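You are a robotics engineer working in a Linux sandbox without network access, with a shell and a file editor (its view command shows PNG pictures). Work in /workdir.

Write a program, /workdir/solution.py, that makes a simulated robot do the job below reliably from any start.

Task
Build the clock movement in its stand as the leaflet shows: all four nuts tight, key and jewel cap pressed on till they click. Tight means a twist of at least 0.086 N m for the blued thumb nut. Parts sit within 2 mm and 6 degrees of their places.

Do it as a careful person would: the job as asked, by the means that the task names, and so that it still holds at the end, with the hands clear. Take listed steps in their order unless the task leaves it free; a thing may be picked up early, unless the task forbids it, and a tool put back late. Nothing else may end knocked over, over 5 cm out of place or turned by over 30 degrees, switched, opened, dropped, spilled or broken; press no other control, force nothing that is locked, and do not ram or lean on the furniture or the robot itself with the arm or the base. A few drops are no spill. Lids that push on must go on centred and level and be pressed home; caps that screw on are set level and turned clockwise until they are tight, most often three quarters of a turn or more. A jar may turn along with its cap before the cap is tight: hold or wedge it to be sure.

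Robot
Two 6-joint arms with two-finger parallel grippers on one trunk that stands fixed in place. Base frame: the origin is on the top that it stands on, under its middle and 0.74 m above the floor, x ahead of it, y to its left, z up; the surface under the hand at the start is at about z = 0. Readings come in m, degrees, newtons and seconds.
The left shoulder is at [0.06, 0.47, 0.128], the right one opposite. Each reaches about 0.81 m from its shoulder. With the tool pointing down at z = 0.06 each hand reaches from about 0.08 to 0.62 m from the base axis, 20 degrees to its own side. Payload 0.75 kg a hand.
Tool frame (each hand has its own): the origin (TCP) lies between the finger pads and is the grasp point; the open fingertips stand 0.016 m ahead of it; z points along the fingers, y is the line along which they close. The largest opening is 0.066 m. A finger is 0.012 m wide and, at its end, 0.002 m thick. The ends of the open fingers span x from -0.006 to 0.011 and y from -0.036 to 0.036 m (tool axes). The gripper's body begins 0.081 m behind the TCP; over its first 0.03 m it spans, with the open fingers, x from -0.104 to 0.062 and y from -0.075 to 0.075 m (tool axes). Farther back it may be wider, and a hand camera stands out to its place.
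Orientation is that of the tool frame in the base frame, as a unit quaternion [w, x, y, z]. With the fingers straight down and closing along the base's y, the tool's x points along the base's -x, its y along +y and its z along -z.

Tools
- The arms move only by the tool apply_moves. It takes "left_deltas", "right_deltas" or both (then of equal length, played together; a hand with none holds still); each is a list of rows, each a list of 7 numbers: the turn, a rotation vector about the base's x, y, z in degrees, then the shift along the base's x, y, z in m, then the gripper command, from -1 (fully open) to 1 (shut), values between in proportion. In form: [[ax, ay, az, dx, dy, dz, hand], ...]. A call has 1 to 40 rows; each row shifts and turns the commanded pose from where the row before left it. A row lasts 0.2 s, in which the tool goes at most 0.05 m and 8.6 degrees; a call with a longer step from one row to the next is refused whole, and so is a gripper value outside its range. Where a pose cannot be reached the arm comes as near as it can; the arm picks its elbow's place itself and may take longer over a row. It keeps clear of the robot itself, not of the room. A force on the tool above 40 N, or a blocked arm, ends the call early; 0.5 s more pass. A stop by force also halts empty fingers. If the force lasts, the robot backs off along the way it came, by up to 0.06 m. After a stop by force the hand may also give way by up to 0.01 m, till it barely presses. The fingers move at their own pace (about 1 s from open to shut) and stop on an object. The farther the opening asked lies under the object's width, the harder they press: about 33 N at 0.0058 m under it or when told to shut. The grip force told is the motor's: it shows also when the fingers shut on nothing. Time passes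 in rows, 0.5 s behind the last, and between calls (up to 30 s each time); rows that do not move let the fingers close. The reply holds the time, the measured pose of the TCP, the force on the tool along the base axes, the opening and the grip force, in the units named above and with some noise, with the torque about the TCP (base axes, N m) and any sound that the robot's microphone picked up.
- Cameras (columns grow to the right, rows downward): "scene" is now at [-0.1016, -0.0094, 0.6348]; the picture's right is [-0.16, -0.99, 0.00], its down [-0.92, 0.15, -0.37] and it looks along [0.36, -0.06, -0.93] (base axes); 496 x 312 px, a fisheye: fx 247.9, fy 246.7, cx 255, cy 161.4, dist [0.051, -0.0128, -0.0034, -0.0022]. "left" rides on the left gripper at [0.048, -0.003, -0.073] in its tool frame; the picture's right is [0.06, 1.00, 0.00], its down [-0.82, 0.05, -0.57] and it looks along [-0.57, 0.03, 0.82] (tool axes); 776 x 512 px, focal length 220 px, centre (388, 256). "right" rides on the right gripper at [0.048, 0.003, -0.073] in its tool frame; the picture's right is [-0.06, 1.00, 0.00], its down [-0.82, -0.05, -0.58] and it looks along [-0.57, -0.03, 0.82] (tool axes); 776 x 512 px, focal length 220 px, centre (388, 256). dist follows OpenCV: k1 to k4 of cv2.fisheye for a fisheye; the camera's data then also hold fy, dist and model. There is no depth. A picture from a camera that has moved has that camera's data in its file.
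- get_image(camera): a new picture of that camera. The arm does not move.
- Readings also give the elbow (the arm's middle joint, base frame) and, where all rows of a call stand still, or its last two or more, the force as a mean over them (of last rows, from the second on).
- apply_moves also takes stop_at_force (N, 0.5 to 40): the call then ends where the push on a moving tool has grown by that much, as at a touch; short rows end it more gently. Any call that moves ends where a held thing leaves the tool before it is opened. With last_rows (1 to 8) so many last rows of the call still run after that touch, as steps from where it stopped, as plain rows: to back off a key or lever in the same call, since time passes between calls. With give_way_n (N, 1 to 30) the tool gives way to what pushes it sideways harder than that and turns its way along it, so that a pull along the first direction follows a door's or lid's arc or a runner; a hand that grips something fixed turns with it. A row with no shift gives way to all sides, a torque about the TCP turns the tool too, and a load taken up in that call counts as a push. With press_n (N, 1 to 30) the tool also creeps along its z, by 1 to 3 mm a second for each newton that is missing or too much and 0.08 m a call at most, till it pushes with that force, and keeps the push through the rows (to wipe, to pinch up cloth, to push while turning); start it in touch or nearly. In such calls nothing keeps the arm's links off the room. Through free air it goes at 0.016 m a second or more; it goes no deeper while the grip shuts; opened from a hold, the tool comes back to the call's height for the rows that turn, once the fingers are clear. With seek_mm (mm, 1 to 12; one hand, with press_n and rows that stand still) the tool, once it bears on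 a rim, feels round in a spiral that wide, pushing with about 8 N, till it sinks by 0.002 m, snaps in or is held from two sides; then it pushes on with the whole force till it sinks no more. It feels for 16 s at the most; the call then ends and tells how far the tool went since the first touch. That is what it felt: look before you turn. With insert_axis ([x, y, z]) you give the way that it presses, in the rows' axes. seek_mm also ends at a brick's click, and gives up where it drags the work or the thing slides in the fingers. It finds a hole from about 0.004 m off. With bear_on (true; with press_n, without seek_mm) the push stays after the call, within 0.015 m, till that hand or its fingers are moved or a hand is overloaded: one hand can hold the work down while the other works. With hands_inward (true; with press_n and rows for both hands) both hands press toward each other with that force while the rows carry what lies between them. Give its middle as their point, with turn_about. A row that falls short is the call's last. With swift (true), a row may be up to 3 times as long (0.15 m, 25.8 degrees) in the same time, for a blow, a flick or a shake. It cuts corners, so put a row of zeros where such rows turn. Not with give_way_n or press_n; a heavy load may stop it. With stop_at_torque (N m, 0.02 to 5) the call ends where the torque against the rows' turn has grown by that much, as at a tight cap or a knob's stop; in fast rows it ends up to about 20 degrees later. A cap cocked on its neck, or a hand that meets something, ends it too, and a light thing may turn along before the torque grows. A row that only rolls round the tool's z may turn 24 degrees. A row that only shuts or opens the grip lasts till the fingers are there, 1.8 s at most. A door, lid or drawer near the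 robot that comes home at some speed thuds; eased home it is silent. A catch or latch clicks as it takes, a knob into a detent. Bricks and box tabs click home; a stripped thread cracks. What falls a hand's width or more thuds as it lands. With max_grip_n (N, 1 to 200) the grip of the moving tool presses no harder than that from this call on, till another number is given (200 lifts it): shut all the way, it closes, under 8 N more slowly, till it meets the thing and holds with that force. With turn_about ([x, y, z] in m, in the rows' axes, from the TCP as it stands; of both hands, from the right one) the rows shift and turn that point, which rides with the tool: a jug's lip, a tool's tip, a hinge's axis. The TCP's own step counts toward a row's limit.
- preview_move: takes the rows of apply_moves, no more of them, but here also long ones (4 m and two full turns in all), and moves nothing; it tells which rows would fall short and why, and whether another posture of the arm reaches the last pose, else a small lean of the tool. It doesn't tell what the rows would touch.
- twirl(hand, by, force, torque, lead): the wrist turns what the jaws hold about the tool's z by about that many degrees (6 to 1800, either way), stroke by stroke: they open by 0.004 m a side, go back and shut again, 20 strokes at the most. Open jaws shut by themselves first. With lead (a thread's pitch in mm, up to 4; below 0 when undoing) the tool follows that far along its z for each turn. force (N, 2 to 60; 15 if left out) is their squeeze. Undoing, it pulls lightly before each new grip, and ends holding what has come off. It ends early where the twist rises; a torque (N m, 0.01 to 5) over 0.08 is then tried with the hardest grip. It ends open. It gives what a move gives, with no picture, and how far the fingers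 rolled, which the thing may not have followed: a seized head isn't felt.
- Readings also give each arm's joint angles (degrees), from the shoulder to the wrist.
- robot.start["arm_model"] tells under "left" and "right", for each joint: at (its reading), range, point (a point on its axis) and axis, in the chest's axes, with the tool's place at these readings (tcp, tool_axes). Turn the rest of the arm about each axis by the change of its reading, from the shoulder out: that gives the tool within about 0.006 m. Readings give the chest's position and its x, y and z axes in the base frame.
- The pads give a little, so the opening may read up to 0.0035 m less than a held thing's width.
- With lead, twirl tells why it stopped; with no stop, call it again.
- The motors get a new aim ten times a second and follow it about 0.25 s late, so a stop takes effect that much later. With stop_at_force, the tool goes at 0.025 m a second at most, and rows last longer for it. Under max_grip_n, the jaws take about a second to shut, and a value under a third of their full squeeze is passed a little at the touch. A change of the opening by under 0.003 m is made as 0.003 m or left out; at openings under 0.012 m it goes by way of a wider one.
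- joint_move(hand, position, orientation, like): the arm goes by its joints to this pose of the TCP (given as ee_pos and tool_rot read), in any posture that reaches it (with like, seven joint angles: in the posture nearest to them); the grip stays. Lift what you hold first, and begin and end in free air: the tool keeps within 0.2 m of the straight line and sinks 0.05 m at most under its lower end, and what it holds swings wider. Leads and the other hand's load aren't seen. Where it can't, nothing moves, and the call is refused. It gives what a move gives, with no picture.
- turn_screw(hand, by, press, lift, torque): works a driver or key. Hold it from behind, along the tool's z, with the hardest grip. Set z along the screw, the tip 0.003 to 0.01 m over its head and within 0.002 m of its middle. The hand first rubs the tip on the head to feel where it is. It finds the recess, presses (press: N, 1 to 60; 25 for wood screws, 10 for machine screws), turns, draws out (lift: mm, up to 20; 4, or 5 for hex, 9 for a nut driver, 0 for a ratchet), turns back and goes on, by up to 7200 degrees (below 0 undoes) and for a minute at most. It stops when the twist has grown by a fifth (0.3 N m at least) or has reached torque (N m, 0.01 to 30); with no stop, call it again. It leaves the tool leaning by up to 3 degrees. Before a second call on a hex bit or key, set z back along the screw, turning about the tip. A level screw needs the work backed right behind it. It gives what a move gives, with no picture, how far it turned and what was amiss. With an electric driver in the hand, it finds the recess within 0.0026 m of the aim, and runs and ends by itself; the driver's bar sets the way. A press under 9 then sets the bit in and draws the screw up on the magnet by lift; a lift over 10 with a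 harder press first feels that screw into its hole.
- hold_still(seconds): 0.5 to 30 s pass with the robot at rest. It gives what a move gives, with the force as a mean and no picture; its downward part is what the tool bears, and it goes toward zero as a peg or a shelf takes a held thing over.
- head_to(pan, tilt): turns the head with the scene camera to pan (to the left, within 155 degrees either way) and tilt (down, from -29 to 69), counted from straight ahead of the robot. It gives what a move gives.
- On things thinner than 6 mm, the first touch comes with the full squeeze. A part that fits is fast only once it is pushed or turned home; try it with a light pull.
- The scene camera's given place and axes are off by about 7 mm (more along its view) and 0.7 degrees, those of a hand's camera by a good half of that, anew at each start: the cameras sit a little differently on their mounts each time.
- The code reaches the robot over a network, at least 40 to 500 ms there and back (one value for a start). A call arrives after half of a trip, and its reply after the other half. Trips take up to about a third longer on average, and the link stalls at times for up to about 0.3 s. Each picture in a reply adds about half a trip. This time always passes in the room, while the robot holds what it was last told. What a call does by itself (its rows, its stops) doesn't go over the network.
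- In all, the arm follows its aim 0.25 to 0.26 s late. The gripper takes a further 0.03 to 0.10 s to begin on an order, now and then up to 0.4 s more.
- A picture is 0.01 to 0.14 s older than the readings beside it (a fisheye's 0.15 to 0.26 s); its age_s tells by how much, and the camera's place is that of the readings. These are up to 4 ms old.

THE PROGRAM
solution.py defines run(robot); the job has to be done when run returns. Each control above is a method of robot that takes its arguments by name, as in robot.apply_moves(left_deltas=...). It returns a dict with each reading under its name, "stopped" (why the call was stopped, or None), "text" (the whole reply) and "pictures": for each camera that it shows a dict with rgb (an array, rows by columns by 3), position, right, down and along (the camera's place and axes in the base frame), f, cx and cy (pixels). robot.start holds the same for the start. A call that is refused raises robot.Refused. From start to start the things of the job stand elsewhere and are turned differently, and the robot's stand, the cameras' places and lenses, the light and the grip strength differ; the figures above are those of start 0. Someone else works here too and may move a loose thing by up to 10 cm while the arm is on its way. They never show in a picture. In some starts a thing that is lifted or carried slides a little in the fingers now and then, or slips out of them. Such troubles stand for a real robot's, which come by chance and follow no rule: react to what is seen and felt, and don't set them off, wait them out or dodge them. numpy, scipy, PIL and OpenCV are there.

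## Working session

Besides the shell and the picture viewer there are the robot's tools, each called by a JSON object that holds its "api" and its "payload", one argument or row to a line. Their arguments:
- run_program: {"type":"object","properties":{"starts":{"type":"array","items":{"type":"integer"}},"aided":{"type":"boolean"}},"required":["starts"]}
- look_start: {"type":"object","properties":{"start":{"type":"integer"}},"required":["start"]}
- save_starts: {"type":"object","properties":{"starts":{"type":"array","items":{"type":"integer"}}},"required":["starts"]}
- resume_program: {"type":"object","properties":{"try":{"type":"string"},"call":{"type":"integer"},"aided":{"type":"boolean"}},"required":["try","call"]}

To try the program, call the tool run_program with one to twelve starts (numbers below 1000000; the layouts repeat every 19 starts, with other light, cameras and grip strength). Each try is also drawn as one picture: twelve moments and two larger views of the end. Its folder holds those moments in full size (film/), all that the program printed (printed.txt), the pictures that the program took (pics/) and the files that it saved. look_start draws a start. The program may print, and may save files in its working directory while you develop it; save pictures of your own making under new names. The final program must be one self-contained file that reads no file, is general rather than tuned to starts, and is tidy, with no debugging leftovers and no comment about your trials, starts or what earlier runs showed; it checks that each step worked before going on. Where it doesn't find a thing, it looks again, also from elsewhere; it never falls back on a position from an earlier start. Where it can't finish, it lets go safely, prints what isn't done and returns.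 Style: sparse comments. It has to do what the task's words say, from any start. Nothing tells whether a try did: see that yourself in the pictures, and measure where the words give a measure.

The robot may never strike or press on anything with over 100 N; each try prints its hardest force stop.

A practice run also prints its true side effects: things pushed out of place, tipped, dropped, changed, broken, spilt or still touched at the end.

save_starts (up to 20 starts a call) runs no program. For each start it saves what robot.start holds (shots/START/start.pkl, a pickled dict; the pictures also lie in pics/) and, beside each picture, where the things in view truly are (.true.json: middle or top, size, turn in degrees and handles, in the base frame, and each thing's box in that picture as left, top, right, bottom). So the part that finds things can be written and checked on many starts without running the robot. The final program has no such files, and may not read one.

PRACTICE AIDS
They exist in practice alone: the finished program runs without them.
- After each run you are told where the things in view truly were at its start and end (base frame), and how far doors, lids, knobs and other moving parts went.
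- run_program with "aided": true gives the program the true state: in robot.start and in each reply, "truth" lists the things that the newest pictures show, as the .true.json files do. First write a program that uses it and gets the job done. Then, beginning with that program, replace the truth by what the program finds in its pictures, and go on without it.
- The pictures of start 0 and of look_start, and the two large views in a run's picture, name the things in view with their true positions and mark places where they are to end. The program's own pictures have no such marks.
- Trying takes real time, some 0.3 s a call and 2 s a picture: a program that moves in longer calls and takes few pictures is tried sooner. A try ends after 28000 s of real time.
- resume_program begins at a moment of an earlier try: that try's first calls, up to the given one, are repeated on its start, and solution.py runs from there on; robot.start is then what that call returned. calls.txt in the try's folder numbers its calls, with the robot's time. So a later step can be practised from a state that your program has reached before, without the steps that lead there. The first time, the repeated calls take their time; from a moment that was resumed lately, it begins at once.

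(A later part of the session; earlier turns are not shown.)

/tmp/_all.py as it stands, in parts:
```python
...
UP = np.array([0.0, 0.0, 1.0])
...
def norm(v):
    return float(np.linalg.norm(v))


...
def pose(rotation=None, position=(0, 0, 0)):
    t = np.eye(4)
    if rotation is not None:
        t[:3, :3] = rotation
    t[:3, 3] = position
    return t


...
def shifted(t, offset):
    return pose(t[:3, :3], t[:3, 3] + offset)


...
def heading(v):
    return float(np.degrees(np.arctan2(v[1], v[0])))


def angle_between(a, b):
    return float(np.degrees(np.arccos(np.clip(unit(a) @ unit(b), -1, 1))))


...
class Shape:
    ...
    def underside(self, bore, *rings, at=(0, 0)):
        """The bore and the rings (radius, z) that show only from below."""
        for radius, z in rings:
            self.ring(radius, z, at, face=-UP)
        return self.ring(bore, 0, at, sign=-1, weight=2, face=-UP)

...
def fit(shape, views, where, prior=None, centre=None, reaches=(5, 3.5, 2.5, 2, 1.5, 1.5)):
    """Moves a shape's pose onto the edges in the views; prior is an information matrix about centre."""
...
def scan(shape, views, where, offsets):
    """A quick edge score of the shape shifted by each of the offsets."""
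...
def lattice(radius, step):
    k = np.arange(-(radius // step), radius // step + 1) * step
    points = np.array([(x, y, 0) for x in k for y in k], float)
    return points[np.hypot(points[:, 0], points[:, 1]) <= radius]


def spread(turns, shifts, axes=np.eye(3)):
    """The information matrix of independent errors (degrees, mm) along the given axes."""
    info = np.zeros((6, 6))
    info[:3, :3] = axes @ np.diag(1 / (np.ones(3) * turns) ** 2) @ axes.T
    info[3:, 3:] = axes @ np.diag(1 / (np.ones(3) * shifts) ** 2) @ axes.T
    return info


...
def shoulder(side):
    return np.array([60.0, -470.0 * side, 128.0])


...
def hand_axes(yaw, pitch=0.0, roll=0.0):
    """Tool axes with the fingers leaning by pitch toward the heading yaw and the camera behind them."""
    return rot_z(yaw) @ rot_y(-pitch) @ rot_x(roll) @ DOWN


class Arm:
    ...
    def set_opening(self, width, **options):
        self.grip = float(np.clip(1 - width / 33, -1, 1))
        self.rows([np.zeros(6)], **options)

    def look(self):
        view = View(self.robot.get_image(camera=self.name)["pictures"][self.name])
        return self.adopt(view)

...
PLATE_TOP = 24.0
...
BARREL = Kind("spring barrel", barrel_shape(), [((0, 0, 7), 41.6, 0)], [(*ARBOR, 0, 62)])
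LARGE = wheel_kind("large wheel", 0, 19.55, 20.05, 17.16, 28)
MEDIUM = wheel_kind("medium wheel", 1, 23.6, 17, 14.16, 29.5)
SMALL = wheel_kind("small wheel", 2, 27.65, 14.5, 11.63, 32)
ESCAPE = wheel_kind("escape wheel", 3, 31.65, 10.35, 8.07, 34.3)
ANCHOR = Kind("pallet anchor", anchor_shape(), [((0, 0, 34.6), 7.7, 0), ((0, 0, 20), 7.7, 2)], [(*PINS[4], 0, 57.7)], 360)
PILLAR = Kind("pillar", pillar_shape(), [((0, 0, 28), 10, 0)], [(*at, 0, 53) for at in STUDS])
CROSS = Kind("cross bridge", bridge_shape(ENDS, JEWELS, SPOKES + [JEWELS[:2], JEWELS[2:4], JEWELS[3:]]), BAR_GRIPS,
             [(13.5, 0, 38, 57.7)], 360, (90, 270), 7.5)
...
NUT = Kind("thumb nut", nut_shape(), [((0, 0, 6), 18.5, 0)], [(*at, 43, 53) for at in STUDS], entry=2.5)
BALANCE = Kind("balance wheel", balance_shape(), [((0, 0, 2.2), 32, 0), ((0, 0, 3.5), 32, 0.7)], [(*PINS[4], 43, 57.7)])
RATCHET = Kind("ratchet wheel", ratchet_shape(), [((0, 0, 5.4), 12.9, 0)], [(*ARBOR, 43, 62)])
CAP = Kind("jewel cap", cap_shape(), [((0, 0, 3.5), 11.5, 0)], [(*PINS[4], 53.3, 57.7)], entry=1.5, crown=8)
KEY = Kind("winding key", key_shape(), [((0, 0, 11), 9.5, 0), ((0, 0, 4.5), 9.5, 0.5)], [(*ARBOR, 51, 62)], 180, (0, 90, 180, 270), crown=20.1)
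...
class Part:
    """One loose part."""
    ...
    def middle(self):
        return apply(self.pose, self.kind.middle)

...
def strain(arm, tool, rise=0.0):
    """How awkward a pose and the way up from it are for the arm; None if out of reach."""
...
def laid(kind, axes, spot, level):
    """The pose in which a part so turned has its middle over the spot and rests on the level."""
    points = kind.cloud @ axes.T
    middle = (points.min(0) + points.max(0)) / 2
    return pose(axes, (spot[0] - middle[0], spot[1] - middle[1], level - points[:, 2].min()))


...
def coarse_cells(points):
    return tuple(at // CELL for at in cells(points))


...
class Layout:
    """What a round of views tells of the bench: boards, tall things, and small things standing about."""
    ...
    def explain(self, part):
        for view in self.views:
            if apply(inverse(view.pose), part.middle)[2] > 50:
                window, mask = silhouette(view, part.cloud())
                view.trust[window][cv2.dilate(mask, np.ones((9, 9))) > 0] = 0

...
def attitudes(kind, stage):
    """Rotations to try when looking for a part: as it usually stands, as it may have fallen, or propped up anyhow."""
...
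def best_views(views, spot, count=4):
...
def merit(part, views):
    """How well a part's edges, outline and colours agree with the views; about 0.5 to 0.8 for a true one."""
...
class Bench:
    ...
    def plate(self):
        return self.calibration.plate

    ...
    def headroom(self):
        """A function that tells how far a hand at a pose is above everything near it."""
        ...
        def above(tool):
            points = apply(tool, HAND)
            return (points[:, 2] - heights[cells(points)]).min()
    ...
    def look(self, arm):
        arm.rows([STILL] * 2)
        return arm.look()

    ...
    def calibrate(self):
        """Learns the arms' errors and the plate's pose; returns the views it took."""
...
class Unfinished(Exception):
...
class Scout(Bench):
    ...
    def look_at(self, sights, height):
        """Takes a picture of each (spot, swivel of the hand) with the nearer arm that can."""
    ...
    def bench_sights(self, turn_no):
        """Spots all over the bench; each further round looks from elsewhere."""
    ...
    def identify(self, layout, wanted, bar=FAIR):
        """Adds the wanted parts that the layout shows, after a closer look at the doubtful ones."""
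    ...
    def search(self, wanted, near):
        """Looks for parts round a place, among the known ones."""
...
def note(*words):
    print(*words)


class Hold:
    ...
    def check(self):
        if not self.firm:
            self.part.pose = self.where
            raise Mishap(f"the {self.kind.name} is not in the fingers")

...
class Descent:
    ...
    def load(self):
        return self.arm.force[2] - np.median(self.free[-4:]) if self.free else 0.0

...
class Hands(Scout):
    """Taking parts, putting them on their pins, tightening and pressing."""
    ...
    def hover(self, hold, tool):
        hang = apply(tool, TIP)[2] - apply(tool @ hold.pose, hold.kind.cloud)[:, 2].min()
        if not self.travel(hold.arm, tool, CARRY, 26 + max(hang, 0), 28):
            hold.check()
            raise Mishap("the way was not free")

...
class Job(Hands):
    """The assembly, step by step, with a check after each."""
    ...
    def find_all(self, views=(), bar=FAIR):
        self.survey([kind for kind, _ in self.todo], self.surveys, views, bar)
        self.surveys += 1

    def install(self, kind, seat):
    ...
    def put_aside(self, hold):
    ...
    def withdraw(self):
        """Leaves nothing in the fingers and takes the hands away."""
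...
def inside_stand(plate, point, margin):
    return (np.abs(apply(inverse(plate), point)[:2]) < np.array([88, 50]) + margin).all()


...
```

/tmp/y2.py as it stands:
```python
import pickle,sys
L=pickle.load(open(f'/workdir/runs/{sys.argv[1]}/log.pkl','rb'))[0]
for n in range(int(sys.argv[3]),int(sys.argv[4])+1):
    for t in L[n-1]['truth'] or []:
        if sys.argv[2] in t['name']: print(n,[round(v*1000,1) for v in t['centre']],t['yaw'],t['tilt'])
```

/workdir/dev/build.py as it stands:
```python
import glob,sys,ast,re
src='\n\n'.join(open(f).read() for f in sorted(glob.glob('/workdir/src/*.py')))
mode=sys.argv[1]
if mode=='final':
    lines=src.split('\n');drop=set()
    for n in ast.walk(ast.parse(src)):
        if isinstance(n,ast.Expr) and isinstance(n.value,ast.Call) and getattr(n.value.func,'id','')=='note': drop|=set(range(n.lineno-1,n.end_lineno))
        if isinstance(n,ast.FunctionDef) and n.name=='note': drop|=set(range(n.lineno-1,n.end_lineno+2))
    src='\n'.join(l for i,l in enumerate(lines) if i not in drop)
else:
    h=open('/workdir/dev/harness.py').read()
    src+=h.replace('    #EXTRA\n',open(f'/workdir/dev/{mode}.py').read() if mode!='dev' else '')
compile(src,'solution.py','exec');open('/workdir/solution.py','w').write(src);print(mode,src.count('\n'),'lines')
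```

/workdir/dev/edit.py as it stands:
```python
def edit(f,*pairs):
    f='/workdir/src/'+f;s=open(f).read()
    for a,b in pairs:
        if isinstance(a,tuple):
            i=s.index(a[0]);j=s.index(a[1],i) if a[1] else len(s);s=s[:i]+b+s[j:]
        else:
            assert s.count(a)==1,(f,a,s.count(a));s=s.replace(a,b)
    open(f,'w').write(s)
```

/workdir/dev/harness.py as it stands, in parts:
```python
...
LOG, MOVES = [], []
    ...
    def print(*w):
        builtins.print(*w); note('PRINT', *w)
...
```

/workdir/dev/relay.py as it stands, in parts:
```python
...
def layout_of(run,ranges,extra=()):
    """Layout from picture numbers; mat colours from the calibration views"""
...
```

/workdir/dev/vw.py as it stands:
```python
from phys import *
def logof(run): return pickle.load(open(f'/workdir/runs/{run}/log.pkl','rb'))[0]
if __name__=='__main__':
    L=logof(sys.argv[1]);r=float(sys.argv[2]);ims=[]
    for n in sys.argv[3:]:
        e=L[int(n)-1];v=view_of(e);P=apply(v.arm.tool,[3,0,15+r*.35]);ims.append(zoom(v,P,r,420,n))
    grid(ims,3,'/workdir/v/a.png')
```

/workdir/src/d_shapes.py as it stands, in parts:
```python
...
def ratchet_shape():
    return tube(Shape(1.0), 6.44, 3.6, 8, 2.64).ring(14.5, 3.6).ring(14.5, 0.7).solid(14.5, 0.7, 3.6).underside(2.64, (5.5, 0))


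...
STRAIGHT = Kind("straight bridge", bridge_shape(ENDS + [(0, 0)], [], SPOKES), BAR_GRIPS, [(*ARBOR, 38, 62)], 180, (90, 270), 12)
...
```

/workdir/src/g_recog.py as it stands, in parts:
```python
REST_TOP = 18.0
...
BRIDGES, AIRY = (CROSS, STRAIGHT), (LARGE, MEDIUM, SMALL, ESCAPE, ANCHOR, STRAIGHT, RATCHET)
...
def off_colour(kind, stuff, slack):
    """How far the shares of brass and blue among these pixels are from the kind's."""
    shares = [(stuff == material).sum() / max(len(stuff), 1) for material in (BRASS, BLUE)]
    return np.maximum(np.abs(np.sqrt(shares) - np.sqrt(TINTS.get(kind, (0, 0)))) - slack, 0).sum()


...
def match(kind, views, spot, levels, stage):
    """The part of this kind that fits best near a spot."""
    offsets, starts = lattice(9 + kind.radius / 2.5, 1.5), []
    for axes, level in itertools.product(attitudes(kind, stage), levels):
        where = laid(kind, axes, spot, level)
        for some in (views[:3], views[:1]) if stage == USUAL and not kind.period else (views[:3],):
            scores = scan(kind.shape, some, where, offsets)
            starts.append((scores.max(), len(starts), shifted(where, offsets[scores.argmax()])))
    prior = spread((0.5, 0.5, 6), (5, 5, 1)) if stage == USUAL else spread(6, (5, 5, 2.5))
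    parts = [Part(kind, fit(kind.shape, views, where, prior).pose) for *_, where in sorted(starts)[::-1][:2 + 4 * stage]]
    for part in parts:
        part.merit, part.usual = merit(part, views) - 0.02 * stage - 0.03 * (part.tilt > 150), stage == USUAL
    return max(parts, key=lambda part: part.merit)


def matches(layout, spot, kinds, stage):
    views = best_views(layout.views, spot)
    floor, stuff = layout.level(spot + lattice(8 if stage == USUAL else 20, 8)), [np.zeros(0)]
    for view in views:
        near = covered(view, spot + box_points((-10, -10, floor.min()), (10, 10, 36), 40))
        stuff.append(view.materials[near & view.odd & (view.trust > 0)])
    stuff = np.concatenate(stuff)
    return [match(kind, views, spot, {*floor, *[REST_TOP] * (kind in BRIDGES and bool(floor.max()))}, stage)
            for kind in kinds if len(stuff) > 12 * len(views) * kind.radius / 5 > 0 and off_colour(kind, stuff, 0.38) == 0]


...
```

View /workdir/v/a.png

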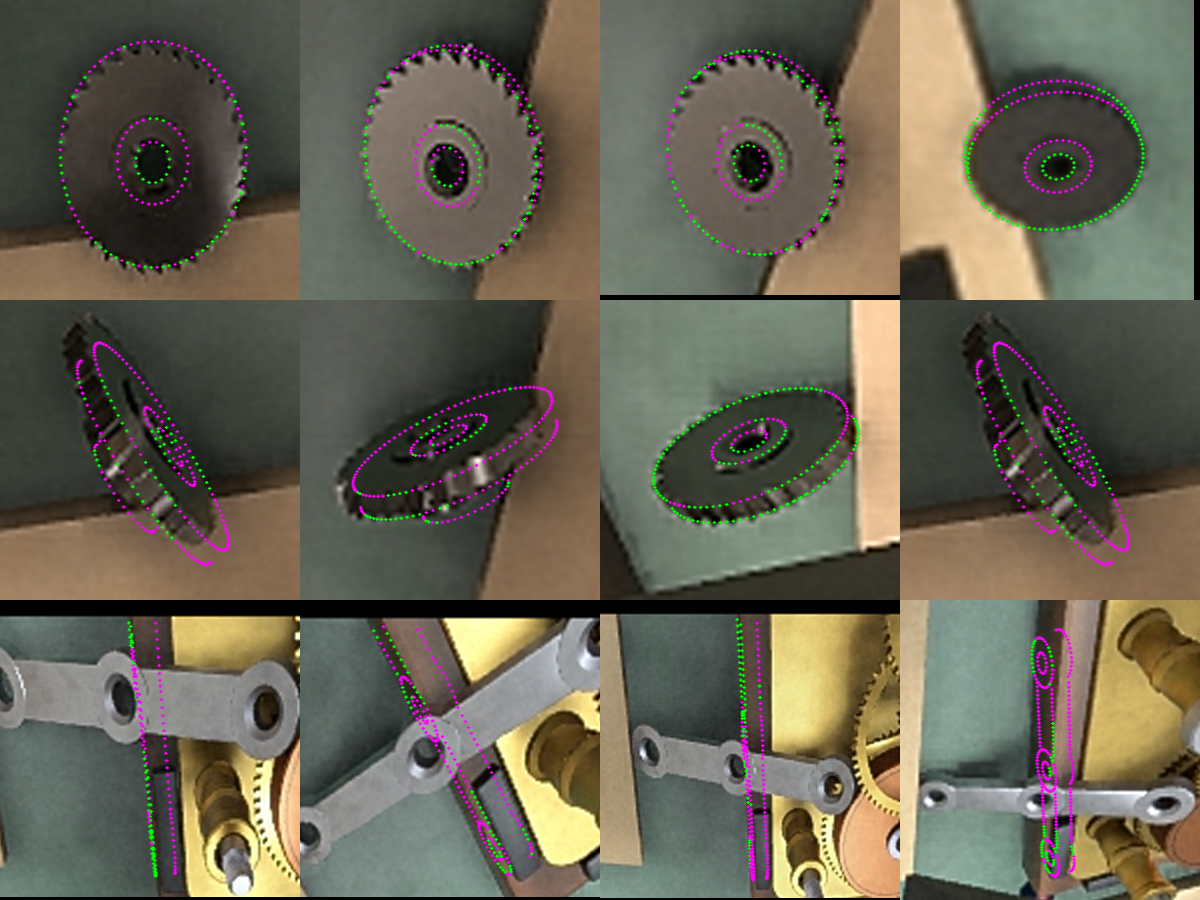

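```bash
cd /workdir/dev; python - <<'E'
from edit import edit
edit('d_shapes.py',("underside(2.64, (5.5, 0))","underside(3.1, (6.44, 0))"))
E
python /tmp/y2.py 034_start7 straight 196 199;python /tmp/y2.py 034_start2 ratchet 450 451; cat > /tmp/u4.py <<'E'
import sys;sys.path.insert(0,'/workdir/dev')
from relay import *
first7,l7=layout_of('034_start7',[(196,203)]);lay=l7[0];kind=STRAIGHT
spot=np.array([348,-66,0.]);views=best_views(lay.views,spot)
offsets, starts = lattice(9 + kind.radius / 2.5, 1.5), []
for axes in attitudes(kind,2):
    where=laid(kind,axes,spot,0);sc=scan(kind.shape,views[:3],where,offsets);starts.append((sc.max(),len(starts),shifted(where,offsets[sc.argmax()])))
starts=sorted(starts)[::-1]
for i,(s,_,w) in enumerate(starts[:60]):
    p=Part(kind,fit(kind.shape,views,w,spread(6,(5,5,2.5))).pose);m=merit(p,views)
    if m>.3 or i<3:print(i,round(s,2),p.middle.round(),round(p.tilt),p.pose[:3,1].round(2),round(m,2))
E
python -u /tmp/u4.py
```

```text
196 [342.0, -67.0, 22.0] -93.0 151
197 [342.0, -67.0, 22.0] -93.0 151
198 [342.0, -67.0, 22.0] -93.0 151
199 [342.0, -67.0, 22.0] -93.0 151
450 [378.0, 30.0, 14.0] 24.0 90
451 [378.0, 30.0, 14.0] 24.0 90
0 0.47 [371. -71.   4.] 86 [-0.15 -0.93  0.33] 0.31
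1 0.41 [371. -72.   6.] 86 [-0.14 -0.99  0.06] 0.33
2 0.4 [370. -78.   6.] 86 [-0.14 -0.99  0.06] 0.31
10 0.35 [336. -66.  21.] 150 [-0.86  0.05  0.5 ] 0.51
11 0.35 [371. -67.   6.] 82 [-0.15 -0.95  0.26] 0.4
12 0.34 [336. -66.  21.] 150 [ 0.86 -0.05 -0.5 ] 0.52
15 0.33 [336. -77.  14.] 89 [0.01 0.99 0.17] 0.41
17 0.31 [336. -66.  22.] 30 [ 0.86 -0.05 -0.5 ] 0.55
18 0.31 [336. -66.  22.] 30 [-0.86  0.05  0.5 ] 0.56
20 0.31 [337. -66.  21.] 151 [ 0.87 -0.05 -0.48] 0.51
21 0.3 [337. -66.  20.] 27 [-0.89  0.06  0.45] 0.51
23 0.29 [337. -66.  21.] 152 [-0.88  0.05  0.48] 0.5
24 0.29 [337. -66.  20.] 27 [ 0.89 -0.06 -0.45] 0.51
25 0.29 [328. -73.  15.] 95 [-0.   -1.   -0.02] 0.39
28 0.28 [337. -65.  20.] 119 [ 0.87 -0.06 -0.49] 0.38
32 0.27 [336. -66.  16.] 82 [-0.02  1.   -0.01] 0.35
36 0.27 [369. -83.   5.] 86 [-0.13 -0.99 -0.11] 0.31
39 0.26 [369. -85.   7.] 86 [-0.15 -0.99  0.08] 0.35
43 0.26 [336. -60.   7.] 17 [-0.97  0.2   0.15] 0.31
44 0.26 [336. -61.   9.] 162 [-0.97  0.22  0.13] 0.31
46 0.26 [337. -65.  21.] 147 [ 0.9  -0.08 -0.43] 0.45
47 0.26 [337. -65.  21.] 148 [-0.9   0.09  0.43] 0.46
51 0.26 [336. -61.   9.] 161 [ 0.96 -0.2  -0.18] 0.31
52 0.26 [337. -65.  20.] 28 [-0.91  0.09  0.4 ] 0.51
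```

```bash
cd /workdir/dev; python - <<'E'
from edit import edit
edit('g_recog.py',("[:2 + 4 * stage]]","[:(2, 8, 30)[stage]]]"),
 ("""    return [match(kind, views, spot, {*floor, *[REST_TOP] * (kind in BRIDGES and bool(floor.max()))}, stage)
            for kind in kinds if len(stuff) > 12 * len(views) * kind.radius / 5 > 0 and off_colour(kind, stuff, 0.38) == 0]
""","""    parts = [match(kind, views, spot, {*floor, *[REST_TOP] * (kind in BRIDGES and bool(floor.max()))}, stage)
             for kind in kinds if len(stuff) > 12 * len(views) * kind.radius / 5 > 0 and off_colour(kind, stuff, 0.38) == 0]
    return [part for part in parts if part.middle[2] > PLATE_TOP - 5 or not layout.taken[coarse_cells(part.middle)]]
"""))
E
cat > lab.py <<'E'
    import os
    key = int(os.getcwd().split('start')[-1]); rng = np.random.default_rng(key)
    victims = []
    pick = Hands.pick
    def truth_of(kind):
        return [(t['name'][-9:], [round(v * 1000) for v in t['centre']], t['tilt']) for t in LOG[-1]['truth'] or [] if kind.name.split()[0][:5] in t['name'] or kind.name.split()[-1] in t['name'] and kind in (NUT, CAP, KEY, BARREL, ANCHOR)]
    def pick2(s, part, plan):
        hold = pick(s, part, plan)
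        if victims:
            victims.pop(); a = hold.arm; above = s.headroom()
            for _ in range(400):
                spot = np.array([rng.uniform(150, s.plate[0, 3] + 40), -a.side * rng.uniform(20, 330), 0])
                tool = pose(hand_axes(heading(spot - shoulder(a.side)) + rng.uniform(-40, 40), rng.choice([-62, -50, 62, 75]) , rng.uniform(-30, 30)), spot + UP * rng.uniform(100, 130))
                if strain(a, tool) is not None and not inside_stand(s.plate, spot, 55) and above(tool) > 35: break
            s.hover(hold, tool)
            note('LAB drop', part.kind.name, hold.where[:3, 3].round(), round(angle_between(hold.where[:3, 2], UP)))
            a.set_opening(min(a.width + 12, 66)); a.set_opening(0); hold.check()
        return hold
    def put_on2(s, hold, seat):
        note('LAB held', hold.kind.name, truth_of(hold.kind)); s.put_aside(hold); s.look(hold.arm)
        near = [t for t in truth_of(hold.kind) if norm(np.array(t[1]) - hold.part.middle) < 30]
        print('OK' if near and near[0][2] < 10 else 'CHECK', hold.kind.name, near[0][2] if near else None, len(LOG))
        if hold.kind in (NUT, PILLAR): s.parts = [p for p in s.parts if p.kind is not hold.kind or p is hold.part] 
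    def build2(s):
        s.find_all(s.calibrate())
        kinds = [NUT, RATCHET, CAP, BALANCE, CROSS, BARREL, NUT, KEY, STRAIGHT, ANCHOR, (LARGE, MEDIUM, SMALL, ESCAPE)[key % 4]]
        for kind in kinds:
            victims[:] = [1]
            try: s.install(kind, kind.seats[0])
            except Unfinished as e:
                print('SKIPPED', e, len(LOG)); s.withdraw(); s.hold = None
    def known2(s, kind, lost):
        if lost is not None: s.search([kind], lost)
        if not any(p.kind is kind for p in s.parts):
            note('LAB survey'); keep = s.parts
            layout = Layout(s.look_at(s.bench_sights(0), 195), s.plate, s.layout)
            for part in s.parts: layout.explain(part)
            s.identify(layout, [kind])
        if not any(p.kind is kind for p in s.parts): raise Unfinished(f'the {kind.name} was not found')
    def print2(*w, p=print):
        (note if str(w[0]).startswith('Trying') else p)(*w)
    print = print2
    Hands.pick, Hands.put_on, Job.build, Job.secure, Job.ensure_known = pick2, put_on2, build2, lambda *a: True, known2
E
cd ..; python dev/build.py lab; python - <<'E'
import pickle
L=pickle.load(open('/workdir/runs/034_start7/log.pkl','rb'))[0]
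print(sorted({t['name'] for e in L for t in e['truth'] or []}))
E
```

```text
lab 2470 lines
['balance wheel', 'basket knob', 'blued thumb nut', 'brass pillar', 'bridge rest', 'case parts board', 'copper case cover', 'cross bridge', 'empty steel case', 'escape wheel', 'gauze lid', 'gold bezel', 'jewel cap', 'large clock wheel', 'medium clock wheel', 'movement leaflet', 'pallet anchor', 'pillar board', 'pillar plate', 'ratchet wheel', 'small clock wheel', 'spring barrel', 'straight bridge', 'wheel board', 'winding key']
```

```bash
cd /workdir; python - <<'E'
s=open('dev/lab.py').read()
s=s.replace("        if hold.kind in (NUT, PILLAR): s.parts = [p for p in s.parts if p.kind is not hold.kind or p is hold.part] \n","")
s=s.replace("            victims.pop(); a","            for p in s.parts:\n                if p.kind is part.kind: p.kind = copy.copy(p.kind)\n            victims.pop(); a")
s=s.replace("def truth_of(kind):\n        return [(t['name'][-9:], [round(v * 1000) for v in t['centre']], t['tilt']) for t in LOG[-1]['truth'] or [] if kind.name.split()[0][:5] in t['name'] or kind.name.split()[-1] in t['name'] and kind in (NUT, CAP, KEY, BARREL, ANCHOR)]",
"def truth_of(kind):\n        return [(0, [round(v * 1000) for v in t['centre']], t['tilt']) for t in LOG[-1]['truth'] or [] if all(w in t['name'] for w in kind.name.split())]")
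open('dev/lab.py','w').write(s)
E
python dev/build.py lab
```

```text
lab 2471 lines
```

{"api": "run_program", "payload": {
  "starts": [0,5,8,10,13,16],
  "aided": true
}}

```text
start 0: the program ran to its end; ended at 5603 s after 2669 calls; force stops 0; side effects: none; picture: runs/035_start0/film.png
truly, at the start (base frame, m): spring barrel middle [0.487, 0.16, 0.01], turned 86.0 degrees; large clock wheel middle [0.081, 0.137, 0.019], turned 92.0 degrees; medium clock wheel middle [0.212, 0.08, 0.019], turned -45.0 degrees; small clock wheel middle [0.243, 0.143, 0.027], turned -128.0 degrees; escape wheel middle [0.115, 0.019, 0.019], turned -104.0 degrees; pallet anchor middle [0.247, 0.266, 0.027], turned -11.0 degrees; brass pillar middle [0.362, -0.071, 0.019], turned 58.0 degrees; brass pillar middle [0.385, -0.147, 0.019], turned -130.0 degrees; brass pillar middle [0.215, -0.227, 0.019], turned -177.0 degrees; straight bridge middle [0.454, 0.028, 0.02], turned -92.0 degrees; cross bridge middle [0.451, -0.069, 0.021], turned -92.0 degrees; ratchet wheel middle [0.361, 0.172, 0.012], turned 174.0 degrees; balance wheel middle [0.473, 0.326, 0.005], turned 71.0 degrees; blued thumb nut middle [0.286, -0.208, 0.014], turned 103.0 degrees; blued thumb nut middle [0.287, -0.268, 0.014], turned 71.0 degrees; blued thumb nut middle [0.323, -0.23, 0.014], turned 120.0 degrees
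truly, at the end (base frame, m): spring barrel middle [0.171, 0.144, 0.01], turned 144.0 degrees; large clock wheel middle [0.187, 0.33, 0.015], turned -108.0 degrees; medium clock wheel middle [0.212, 0.08, 0.019], turned -45.0 degrees; small clock wheel middle [0.236, 0.129, 0.014], turned 113.0 degrees; escape wheel middle [0.092, 0.04, 0.008], turned 72.0 degrees; pallet anchor middle [0.227, -0.005, 0.018], turned 34.0 degrees; brass pillar middle [0.362, -0.071, 0.019], turned 58.0 degrees; brass pillar middle [0.385, -0.147, 0.019], turned -130.0 degrees; brass pillar middle [0.165, -0.141, 0.019], turned -171.0 degrees; brass pillar middle [0.215, -0.227, 0.019], turned -177.0 degrees; straight bridge middle [0.329, 0.309, 0.003], turned 90.0 degrees; cross bridge middle [0.45, -0.262, 0.003], turned -62.0 degrees; ratchet wheel middle [0.15, 0.225, 0.004], turned 108.0 degrees; balance wheel middle [0.127, 0.301, 0.005], turned -82.0 degrees; blued thumb nut middle [0.109, -0.221, 0.006], turned -142.0 degrees; blued thumb nut middle [0.17, -0.041, 0.006], turned -119.0 degrees
OK thumb nut 0 92
OK ratchet wheel 0 106
CHECK jewel cap None 144
CHECK balance wheel 180 158
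OK cross bridge 0 172
OK spring barrel 0 198
OK thumb nut 0 212
CHECK winding key None 279
SKIPPED the straight bridge cannot be got at 334
SKIPPED the pallet anchor was not found 575
CHECK large wheel 48 609
The movement is built.
real 3138 s 609 pics

start 5: the program ran to its end; ended at 5218 s after 2327 calls; force stops 0; side effects: none; picture: runs/035_start5/film.png
truly, at the start (base frame, m): spring barrel middle [0.234, 0.115, 0.017], turned -15.0 degrees; large clock wheel middle [0.557, 0.204, 0.019], turned -58.0 degrees; medium clock wheel middle [0.377, 0.177, 0.027], turned 176.0 degrees; small clock wheel middle [0.158, -0.113, 0.019], turned -33.0 degrees; escape wheel middle [0.187, 0.226, 0.019], turned 158.0 degrees; pallet anchor middle [0.471, 0.264, 0.019], turned 131.0 degrees; brass pillar middle [0.486, -0.31, 0.019], turned -14.0 degrees; brass pillar middle [0.388, -0.277, 0.019], turned -150.0 degrees; brass pillar middle [0.453, -0.198, 0.027], turned 61.0 degrees; straight bridge middle [0.438, 0.011, 0.02], turned -91.0 degrees; cross bridge middle [0.436, -0.086, 0.021], turned -91.0 degrees; ratchet wheel middle [0.327, 0.291, 0.004], turned 65.0 degrees; balance wheel middle [0.272, 0.314, 0.005], turned -70.0 degrees; blued thumb nut middle [0.241, -0.28, 0.014], turned -155.0 degrees; blued thumb nut middle [0.413, -0.238, 0.006], turned 38.0 degrees; blued thumb nut middle [0.373, -0.179, 0.006], turned -10.0 degrees
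truly, at the end (base frame, m): spring barrel middle [0.169, 0.301, 0.01], turned -62.0 degrees; large clock wheel middle [0.557, 0.204, 0.019], turned -58.0 degrees; medium clock wheel middle [0.13, -0.189, 0.019], turned 141.0 degrees; small clock wheel middle [0.167, -0.097, 0.011], turned -109.0 degrees; escape wheel middle [0.199, 0.223, 0.008], turned 101.0 degrees; pallet anchor middle [0.166, 0.08, 0.008], turned -26.0 degrees; brass pillar middle [0.486, -0.31, 0.019], turned -14.0 degrees; brass pillar middle [0.074, -0.175, 0.019], turned 160.0 degrees; brass pillar middle [0.388, -0.277, 0.019], turned -150.0 degrees; brass pillar middle [0.453, -0.198, 0.027], turned 61.0 degrees; straight bridge middle [0.087, -0.119, 0.003], turned 175.0 degrees; cross bridge middle [0.149, -0.007, 0.003], turned 0.0 degrees; ratchet wheel middle [0.13, 0.162, 0.004], turned -34.0 degrees; balance wheel middle [0.11, 0.259, 0.005], turned -179.0 degrees; blued thumb nut middle [0.131, -0.248, 0.006], turned -57.0 degrees; blued thumb nut middle [0.413, -0.238, 0.006], turned 38.0 degrees
OK thumb nut 0 91
OK ratchet wheel 0 105
SKIPPED the jewel cap was not found 157
OK balance wheel 0 171
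OK cross bridge 0 185
OK spring barrel 0 199
OK thumb nut 0 227
CHECK winding key None 259
CHECK straight bridge None 275
SKIPPED the pallet anchor could not be fitted 440
OK medium wheel 0 468
The movement is built.
real 2961 s 468 pics

start 8: the program ran to its end; ended at 2507 s after 1435 calls; force stops 0; side effects: none; picture: runs/035_start8/film.png
truly, at the start (base frame, m): spring barrel middle [0.497, 0.202, 0.01], turned -102.0 degrees; large clock wheel middle [0.15, -0.029, 0.019], turned 172.0 degrees; medium clock wheel middle [0.268, 0.061, 0.027], turned -139.0 degrees; small clock wheel middle [0.177, 0.059, 0.019], turned 24.0 degrees; escape wheel middle [0.45, 0.015, 0.019], turned -115.0 degrees; pallet anchor middle [0.156, 0.107, 0.019], turned 103.0 degrees; brass pillar middle [0.507, -0.324, 0.019], turned -15.0 degrees; brass pillar middle [0.404, -0.453, 0.019], turned -155.0 degrees; straight bridge middle [0.452, -0.075, 0.02], turned -96.0 degrees; cross bridge middle [0.441, -0.171, 0.021], turned -96.0 degrees; ratchet wheel middle [0.178, 0.261, 0.004], turned 138.0 degrees; balance wheel middle [0.155, -0.123, 0.005], turned 38.0 degrees; blued thumb nut middle [0.389, -0.298, 0.006], turned -31.0 degrees; blued thumb nut middle [0.264, -0.3, 0.014], turned 140.0 degrees; blued thumb nut middle [0.432, -0.349, 0.006], turned -128.0 degrees; winding key middle [0.422, 0.128, 0.013], turned 162.0 degrees
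truly, at the end (base frame, m): spring barrel middle [0.169, 0.273, 0.01], turned -41.0 degrees; large clock wheel middle [0.412, -0.287, 0.019], turned 67.0 degrees; medium clock wheel middle [0.279, 0.076, 0.021], turned -138.0 degrees; small clock wheel middle [0.177, 0.059, 0.019], turned 24.0 degrees; escape wheel middle [0.45, 0.015, 0.019], turned -115.0 degrees; pallet anchor middle [0.178, -0.178, 0.008], turned -114.0 degrees; brass pillar middle [0.507, -0.324, 0.019], turned -15.0 degrees; brass pillar middle [0.133, -0.238, 0.019], turned 156.0 degrees; brass pillar middle [0.111, -0.324, 0.019], turned 69.0 degrees; brass pillar middle [0.404, -0.453, 0.019], turned -155.0 degrees; straight bridge middle [0.088, 0.132, 0.003], turned -3.0 degrees; cross bridge middle [0.14, -0.089, 0.003], turned -4.0 degrees; ratchet wheel middle [0.149, 0.193, 0.004], turned -26.0 degrees; balance wheel middle [0.17, -0.352, 0.005], turned -144.0 degrees; blued thumb nut middle [0.074, -0.116, 0.006], turned 169.0 degrees; blued thumb nut middle [0.275, -0.299, 0.018], turned 103.0 degrees
OK thumb nut 0 73
OK ratchet wheel 0 95
CHECK jewel cap None 133
OK balance wheel 0 155
SKIPPED there is no free place 167
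OK spring barrel 0 183
OK thumb nut 0 197
CHECK winding key 91 211
OK straight bridge 0 231
SKIPPED the pallet anchor was not found 298
CHECK large wheel 180 314
The movement is built.
real 1626 s 314 pics

start 10: the program ran to its end; ended at 3888 s after 2130 calls; force stops 0; side effects: none; picture: runs/035_start10/film.png
truly, at the start (base frame, m): spring barrel middle [0.221, 0.133, 0.017], turned 101.0 degrees; large clock wheel middle [0.295, 0.353, 0.019], turned -65.0 degrees; medium clock wheel middle [0.351, 0.249, 0.027], turned -23.0 degrees; small clock wheel middle [0.163, -0.037, 0.019], turned 72.0 degrees; escape wheel middle [0.47, 0.302, 0.019], turned -78.0 degrees; pallet anchor middle [0.084, 0.108, 0.019], turned -161.0 degrees; brass pillar middle [0.25, -0.282, 0.027], turned -60.0 degrees; brass pillar middle [0.167, -0.151, 0.019], turned 112.0 degrees; brass pillar middle [0.091, -0.266, 0.019], turned 143.0 degrees; brass pillar middle [0.186, -0.109, 0.019], turned -13.0 degrees; straight bridge middle [0.459, 0.06, 0.02], turned -96.0 degrees; cross bridge middle [0.45, -0.036, 0.021], turned -96.0 degrees; ratchet wheel middle [0.55, 0.328, 0.004], turned -35.0 degrees; balance wheel middle [0.49, 0.132, 0.005], turned 20.0 degrees; blued thumb nut middle [0.115, 0.025, 0.006], turned -172.0 degrees; blued thumb nut middle [0.286, -0.23, 0.014], turned -54.0 degrees
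truly, at the end (base frame, m): spring barrel middle [0.167, 0.148, 0.01], turned -40.0 degrees; large clock wheel middle [0.295, 0.353, 0.019], turned -65.0 degrees; medium clock wheel middle [0.352, 0.248, 0.027], turned -21.0 degrees; small clock wheel middle [0.262, -0.28, 0.019], turned -36.0 degrees; pallet anchor middle [0.433, -0.26, 0.008], turned 140.0 degrees; brass pillar middle [0.25, -0.282, 0.027], turned -60.0 degrees; brass pillar middle [0.167, -0.151, 0.019], turned 112.0 degrees; brass pillar middle [0.091, -0.266, 0.019], turned 143.0 degrees; brass pillar middle [0.186, -0.109, 0.019], turned -13.0 degrees; straight bridge middle [0.171, 0.11, 0.003], turned -122.0 degrees; cross bridge middle [0.089, -0.181, 0.003], turned -6.0 degrees; ratchet wheel middle [0.149, 0.205, 0.004], turned -97.0 degrees; balance wheel middle [0.169, 0.062, 0.005], turned 23.0 degrees; blued thumb nut middle [0.089, -0.081, 0.006], turned -9.0 degrees; blued thumb nut middle [0.286, -0.23, 0.014], turned -54.0 degrees; blued thumb nut middle [0.427, -0.127, 0.006], turned 146.0 degrees
OK thumb nut 0 75
OK ratchet wheel 0 89
CHECK jewel cap None 126
CHECK balance wheel 180 140
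OK cross bridge 0 154
OK spring barrel 0 170
OK thumb nut 0 220
CHECK winding key None 244
SKIPPED there is no free place 256
SKIPPED the pallet anchor could not be fitted 406
SKIPPED the small wheel was not found 465
The movement is built.
real 2463 s 465 pics

start 13: the program ran to its end; ended at 5751 s after 3078 calls; force stops 0; side effects: none; picture: runs/035_start13/film.png
truly, at the start (base frame, m): spring barrel middle [0.111, -0.111, 0.01], turned 47.0 degrees; large clock wheel middle [0.406, 0.189, 0.019], turned -143.0 degrees; medium clock wheel middle [0.051, 0.078, 0.019], turned -169.0 degrees; small clock wheel middle [0.306, 0.112, 0.027], turned -35.0 degrees; escape wheel middle [0.468, 0.298, 0.019], turned 13.0 degrees; pallet anchor middle [0.211, 0.22, 0.027], turned -39.0 degrees; brass pillar middle [0.318, -0.347, 0.019], turned 113.0 degrees; brass pillar middle [0.103, -0.189, 0.019], turned -177.0 degrees; brass pillar middle [0.108, -0.337, 0.019], turned -100.0 degrees; straight bridge middle [0.366, -0.014, 0.02], turned -92.0 degrees; cross bridge middle [0.363, -0.11, 0.021], turned -92.0 degrees; ratchet wheel middle [0.277, 0.204, 0.012], turned 105.0 degrees; balance wheel middle [0.4, 0.123, 0.005], turned -52.0 degrees; blued thumb nut middle [0.389, -0.196, 0.006], turned 55.0 degrees; blued thumb nut middle [0.335, -0.236, 0.006], turned -153.0 degrees; blued thumb nut middle [0.046, -0.236, 0.006], turned 8.0 degrees
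truly, at the end (base frame, m): spring barrel middle [0.134, -0.27, 0.011], turned 29.0 degrees; large clock wheel middle [0.406, 0.189, 0.019], turned -143.0 degrees; medium clock wheel middle [0.063, 0.032, 0.016], turned 131.0 degrees; small clock wheel middle [0.306, 0.113, 0.027], turned -35.0 degrees; pallet anchor middle [0.083, 0.073, 0.008], turned -27.0 degrees; brass pillar middle [0.143, -0.04, 0.019], turned 158.0 degrees; brass pillar middle [0.318, -0.347, 0.019], turned 113.0 degrees; brass pillar middle [0.103, -0.189, 0.019], turned -177.0 degrees; brass pillar middle [0.108, -0.337, 0.019], turned -100.0 degrees; straight bridge middle [0.17, -0.22, 0.003], turned -4.0 degrees; cross bridge middle [0.116, -0.273, 0.018], turned -35.0 degrees; ratchet wheel middle [0.102, 0.24, 0.004], turned -48.0 degrees; balance wheel middle [0.094, 0.164, 0.005], turned 44.0 degrees; blued thumb nut middle [0.389, -0.196, 0.006], turned 55.0 degrees; blued thumb nut middle [0.377, -0.288, 0.006], turned 112.0 degrees; blued thumb nut middle [0.046, -0.236, 0.006], turned 8.0 degrees
CHECK thumb nut None 77
OK ratchet wheel 0 93
CHECK jewel cap 180 127
OK balance wheel 0 141
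SKIPPED there is no free place 153
SKIPPED the spring barrel was not found 228
OK thumb nut 0 268
SKIPPED the winding key could not be fitted 401
CHECK straight bridge None 426
SKIPPED the pallet anchor could not be fitted 551
SKIPPED the medium wheel could not be fitted 676
The movement is built.
real 3324 s 676 pics

start 16: the program ran to its end; ended at 5668 s after 2791 calls; force stops 0; side effects: none; picture: runs/035_start16/film.png
truly, at the start (base frame, m): spring barrel middle [0.48, 0.173, 0.01], turned -80.0 degrees; large clock wheel middle [0.345, 0.052, 0.027], turned 155.0 degrees; medium clock wheel middle [0.153, 0.266, 0.019], turned -140.0 degrees; small clock wheel middle [0.104, 0.002, 0.019], turned 142.0 degrees; escape wheel middle [0.166, -0.17, 0.019], turned 19.0 degrees; pallet anchor middle [0.473, 0.085, 0.019], turned 53.0 degrees; brass pillar middle [0.208, -0.229, 0.019], turned 154.0 degrees; brass pillar middle [0.375, -0.241, 0.019], turned 157.0 degrees; brass pillar middle [0.337, -0.384, 0.027], turned -47.0 degrees; brass pillar middle [0.48, -0.308, 0.019], turned -94.0 degrees; straight bridge middle [0.423, -0.059, 0.02], turned -98.0 degrees; cross bridge middle [0.409, -0.155, 0.021], turned -98.0 degrees; ratchet wheel middle [0.174, -0.082, 0.004], turned -52.0 degrees; balance wheel middle [0.483, 0.031, 0.005], turned 110.0 degrees; blued thumb nut middle [0.375, -0.28, 0.006], turned 58.0 degrees; blued thumb nut middle [0.37, -0.451, 0.006], turned -80.0 degrees
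truly, at the end (base frame, m): spring barrel middle [0.135, 0.156, 0.01], turned -124.0 degrees; large clock wheel middle [0.09, -0.071, 0.019], turned -117.0 degrees; medium clock wheel middle [0.153, 0.266, 0.019], turned -140.0 degrees; small clock wheel middle [0.104, 0.002, 0.019], turned 142.0 degrees; escape wheel middle [0.166, -0.171, 0.019], turned 18.0 degrees; pallet anchor middle [0.5, 0.166, 0.008], turned -38.0 degrees; brass pillar middle [0.208, -0.229, 0.019], turned 154.0 degrees; brass pillar middle [0.375, -0.241, 0.019], turned 157.0 degrees; brass pillar middle [0.336, -0.384, 0.027], turned -47.0 degrees; brass pillar middle [0.48, -0.308, 0.019], turned -94.0 degrees; straight bridge middle [0.151, -0.312, 0.003], turned 149.0 degrees; cross bridge middle [0.264, 0.043, 0.016], turned -39.0 degrees; ratchet wheel middle [0.149, -0.089, 0.004], turned -80.0 degrees; balance wheel middle [0.09, -0.154, 0.005], turned 112.0 degrees; blued thumb nut middle [0.375, -0.28, 0.006], turned 58.0 degrees; blued thumb nut middle [0.171, -0.011, 0.006], turned 58.0 degrees
OK thumb nut 0 71
OK ratchet wheel 0 117
CHECK jewel cap None 143
OK balance wheel 0 157
SKIPPED the cross bridge was not found 227
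OK spring barrel 0 241
OK thumb nut 0 267
CHECK winding key 105 299
CHECK straight bridge 180 317
SKIPPED the pallet anchor could not be fitted 628
OK large wheel 0 656
The movement is built.
real 4266 s 656 pics
```

```bash
cd /workdir; cat dev/brief.sh; for s in 0 5 8; do echo == $s; awk '/anchor at/{f=1} /wheel at/{f=0} f' runs/035_start$s/notes.txt | grep -v "follow\|lower\|peck" | sed 's/array(//g; s/  */ /g; s/pallet //g' | cut -c1-170 | head -32; done
```

```text
#!/bin/bash
# brief.sh RUN from to
sed -n "/$2/,/$3/p" /workdir/runs/$1/notes.txt | grep -v "peck\|lower\|stroke\|twists\|press\|  sight\|  follow\|square" | sed -E 's/np.float64//g; s/array//g; s/\[([0-9]+)s /[/; s/ +/ /g; s/\. / /g; s/\.\]/]/g; s/PRINT Trying again/!/; s/\.,/,/g' | cut -c1-${4:-140}
== 0
[1598s 334p 1236m] anchor at [247. 265. 28.] tilt 0 left 255 -22 cost 4.7 direct
[1600s 335p 1238m] sight 0.11 [ 0. 0. 0.6 7.1 4.9 -0.2]
[1600s 335p 1238m] Trying again: the anchor is not where it was.
[1690s 343p 1257m] identify 21 0 [('anchor', [260., 238., 12.]), 88, np.float64(0.54))] -> [('anchor', [260., 237., 13.]), 89, np.float64(0.56))]
[1699s 343p 1257m] anchor at [260. 237. 13.] tilt 89 left 30 55 cost 10.1 ('RELAY', [193., 12., 0.]), 0)
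[1707s 344p 1259m] sight 0.65 [ 1.4 2.7 0.8 0.5 -0.7 0.3]
[1708s 345p 1261m] sight 0.64 [ 0.5 1.6 -0. -0. 0.1 0.2]
[1713s 345p 1271m] reach [ 0.5 0. -0.2 -1.1 1.4 -2.9] 8.2
[1715s 345p 1273m] Trying again: the anchor is not in the fingers.
[1786s 353p 1292m] identify 22 0 [('anchor', [256., 247., 13.]), 88, np.float64(0.6))] -> [('anchor', [255., 247., 14.]), 89, np.float64(0.56))]
[1798s 353p 1292m] anchor at [255. 247. 14.] tilt 89 left 30 70 cost 7.5 ('RELAY', [188., 15., 17.]), 10)
[1806s 354p 1294m] sight 0.64 [-0.4 -0.2 -0.3 0.3 -0.9 0.1]
[1808s 355p 1296m] sight 0.62 [-0.7 0.9 -0.3 -0.1 0.1 0.3]
[1811s 355p 1304m] reach [ 0.1 0.2 -0.2 -0.1 -0. -0.4] -0.5
[1818s 356p 1308m] LAB drop anchor [323. 184. 98.] 7
[1819s 356p 1310m] Trying again: the anchor is not in the fingers.
[1854s 364p 1329m] identify 16 0 [('anchor', [311., 182., 12.]), 91, np.float64(0.45))] -> [('anchor', [311., 183., 13.]), 90, np.float64(0.59))]
[1861s 364p 1329m] anchor at [311. 183. 13.] tilt 90 left 330 70 cost 10.6 ('RELAY', [187., 23., 17.]), 10)
[1865s 365p 1331m] sight 0.58 [ 0.6 -0.7 0.2 0.5 -0.4 0.1]
[1866s 366p 1333m] sight 0.58 [ 0.5 -0.7 0.1 0.1 0.1 -0.4]
[1870s 366p 1340m] reach [-0. 0.1 -0. -0.4 -0.2 -0.5] 0.2
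[1924s 376p 1381m] identify 15 0 [('anchor', [197., 25., 5.]), 92, np.float64(0.48))] -> [('anchor', [196., 23., 5.]), 90, np.float64(0.56))]
[1935s 376p 1381m] anchor at [196. 23. 5.] tilt 90 left 15 80 cost 13.4 ('RELAY', [180., 21., 2.]), 30)
[1941s 377p 1383m] sight 0.55 [-2.4 -0.9 -0.1 0.2 -0.1 -0.2]
[1943s 378p 1385m] sight 0.55 [-0.4 -0.6 0.2 -0.1 -0.2 -0.6]
[1947s 378p 1393m] reach [-0.3 0.1 -0.2 -0.1 -0.5 0.4] -0.0
[1954s 379p 1397m] STOPPED left stopped in row 17 (left hand): the held thing left the tool; the commanded pose is now the [210. 42. 110.] [ 0.2 -0.4 0.1]
[1954s 379p 1397m] Trying again: the anchor is not in the fingers.
[1962s 381p 1403m] inspect 0.29 0.66 [ 0.2 0.2 60.4 0.1 -0.2 4.1] [0.29 0.28 0.28 0.27 0.25 0.25]
[1967s 382p 1406m] inspect 0.2 0.71 [ 0.1 -0.2 -49.6 -0. 0. 4.2] [0.2 0.19 0.17 0.16 0.15 0.15]
[1972s 383p 1408m] inspect 0.23 0.72 [ 0.1 0.3 53.6 0. 0. 14. ] [0.23 0.23 0.22 0.21 0.21 0.2 ]
[1978s 384p 1410m] inspect 0.17 0.65 [-0.2 -0.1 -7.7 -0. 0. 0.2] [0.17 0.17 0.17 0.16 0.16 0.16]
== 5
[1240s 275p 959m] anchor at [466. 265. 19.] tilt 1 left 255 10 cost 0.1 ('RELAY', [179., 68., 0.]), 0)
[1246s 276p 962m] sight 0.72 [ 0. -0.1 -1.1 0.4 -0.2 -0.2]
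[1247s 277p 964m] sight 0.68 [ 0. -0.3 0.1 -0.1 -0. 0.6]
[1249s 277p 969m] reach [-0.1 -0.1 0.1 0.2 -0.1 0.6] 0.7
[1259s 278p 974m] LAB drop anchor [138. -6. 106.] 67
[1260s 278p 976m] Trying again: the anchor is not in the fingers.
[1355s 286p 997m] identify 13 0 [('anchor', [155., 11., 7.]), 96, np.float64(0.44))] -> [('anchor', [155., 10., 8.]), 100, np.float64(0.48))]
[1375s 286p 997m] anchor at [155. 10. 8.] tilt 100 left 15 80 cost 11.2 ('RELAY', [168., 72., 9.]), 20)
[1386s 287p 1000m] sight 0.53 [ 1.1 0.2 0.2 -0. -0.2 -0. ]
[1388s 288p 1002m] sight 0.52 [1.9 1.3 0.2 0.1 0. 0. ]
[1396s 288p 1023m] reach [ 0.1 0.2 -0.1 -0.4 -0.1 0.1] 1.6
[1515s 298p 1062m] identify 15 0 [('anchor', [178., 69., 5.]), 94, np.float64(0.47))] -> [('anchor', [178., 66., 3.]), 89, np.float64(0.5))]
[1542s 298p 1062m] anchor at [178. 66. 3.] tilt 89 left 210 -62 cost 10.7 ('RELAY', [175., 73., 17.]), 12)
[1551s 299p 1064m] sight 0.58 [ 7.2 2. -2.4 -2.3 3.3 -1.4]
[1553s 300p 1066m] sight 0.57 [-0.5 -1.7 -0.1 1.7 -0.7 2.4]
[1557s 300p 1075m] reach [ 0.2 -0.3 0.3 0.2 0.1 -3.2] 11.8
[1557s 300p 1076m] Trying again: the fingers did not get down beside the anchor.
[1647s 308p 1097m] identify 13 0 [('anchor', [178., 69., 5.]), 94, np.float64(0.47))] -> [('anchor', [178., 66., 4.]), 89, np.float64(0.49))]
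[1670s 308p 1097m] anchor at [178. 66. 4.] tilt 89 left 15 80 cost 11.1 ('RELAY', [168., 72., 9.]), 20)
[1677s 309p 1099m] sight 0.63 [-0.3 -1.9 -0. 0.3 0. -1.1]
[1679s 310p 1101m] sight 0.63 [ 1. -0.8 0.4 -0.1 -0.1 0.4]
[1684s 310p 1114m] reach [ 0.3 0.2 -0.3 -0.9 0.5 -0.1] -1.0
[1742s 320p 1154m] identify 14 0 [('anchor', [180., 69., 4.]), 92, np.float64(0.46))] -> [('anchor', [179., 67., 4.]), 90, np.float64(0.51))]
[1760s 320p 1154m] anchor at [179. 67. 4.] tilt 90 left 15 80 cost 11.4 ('RELAY', [168., 72., 9.]), 20)
[1765s 321p 1156m] sight 0.65 [-0.9 -2.1 -0.4 0.8 0. -1.3]
[1766s 322p 1158m] sight 0.63 [ 0.1 -0.9 0.6 -0.1 -0.3 0. ]
[1771s 322p 1169m] reach [ 0.1 -0.1 -0.2 -0.9 0.3 -0.1] 2.8
[1867s 332p 1211m] identify 13 0 [('anchor', [181., 69., 4.]), 95, np.float64(0.45))] -> [('anchor', [180., 66., 2.]), 88, np.float64(0.49))]
[1877s 332p 1211m] anchor at [180. 66. 2.] tilt 88 left 15 80 cost 11.1 ('RELAY', [168., 72., 9.]), 20)
[1887s 333p 1213m] sight 0.64 [ 0.6 -2.3 -0.4 0.6 0.8 -0.2]
[1889s 334p 1215m] sight 0.65 [ 0.2 -0.8 0.6 0. -0.3 -0.5]
[1894s 334p 1226m] reach [-0.1 -0.1 -0.2 0.3 -0.5 -1.2] 9.4
== 8
[901s 231p 858m] anchor at [156. 111. 20.] tilt 0 right 285 20 cost 4.1 direct
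[905s 232p 861m] sight 0.77 [-0.1 0.1 0.1 1.3 0.3 -0.5]
[907s 233p 863m] sight 0.72 [-0.2 0.1 0.1 -0.1 -0.3 0.3]
[916s 233p 889m] reach [ 0. 0. -0. -0.5 0.5 0.7] 0.1
[924s 234p 895m] LAB drop anchor [ 195. -265. 112.] 75
[924s 234p 897m] Trying again: the anchor is not in the fingers.
[1014s 242p 916m] identify 13 0 [('anchor', [ 177., -182., 6.]), 89, np.float64(0.56))] -> []
[1123s 248p 928m] identify 14 0 [] -> []
[1235s 250p 932m] identify 21 0 [('anchor', [ 181., -178., 6.]), 96, np.float64(0.21))] -> []
[1240s 250p 932m] LAB survey
[1394s 286p 1006m] identify 40 0 [('anchor', [ 176., -182., 6.]), 91, np.float64(0.53))] -> []
[1431s 292p 1019m] identify 42 0 [] -> []
[1543s 298p 1033m] identify 46 0 [] -> []
[1550s 298p 1033m] PRINT SKIPPED the anchor was not found 298
```

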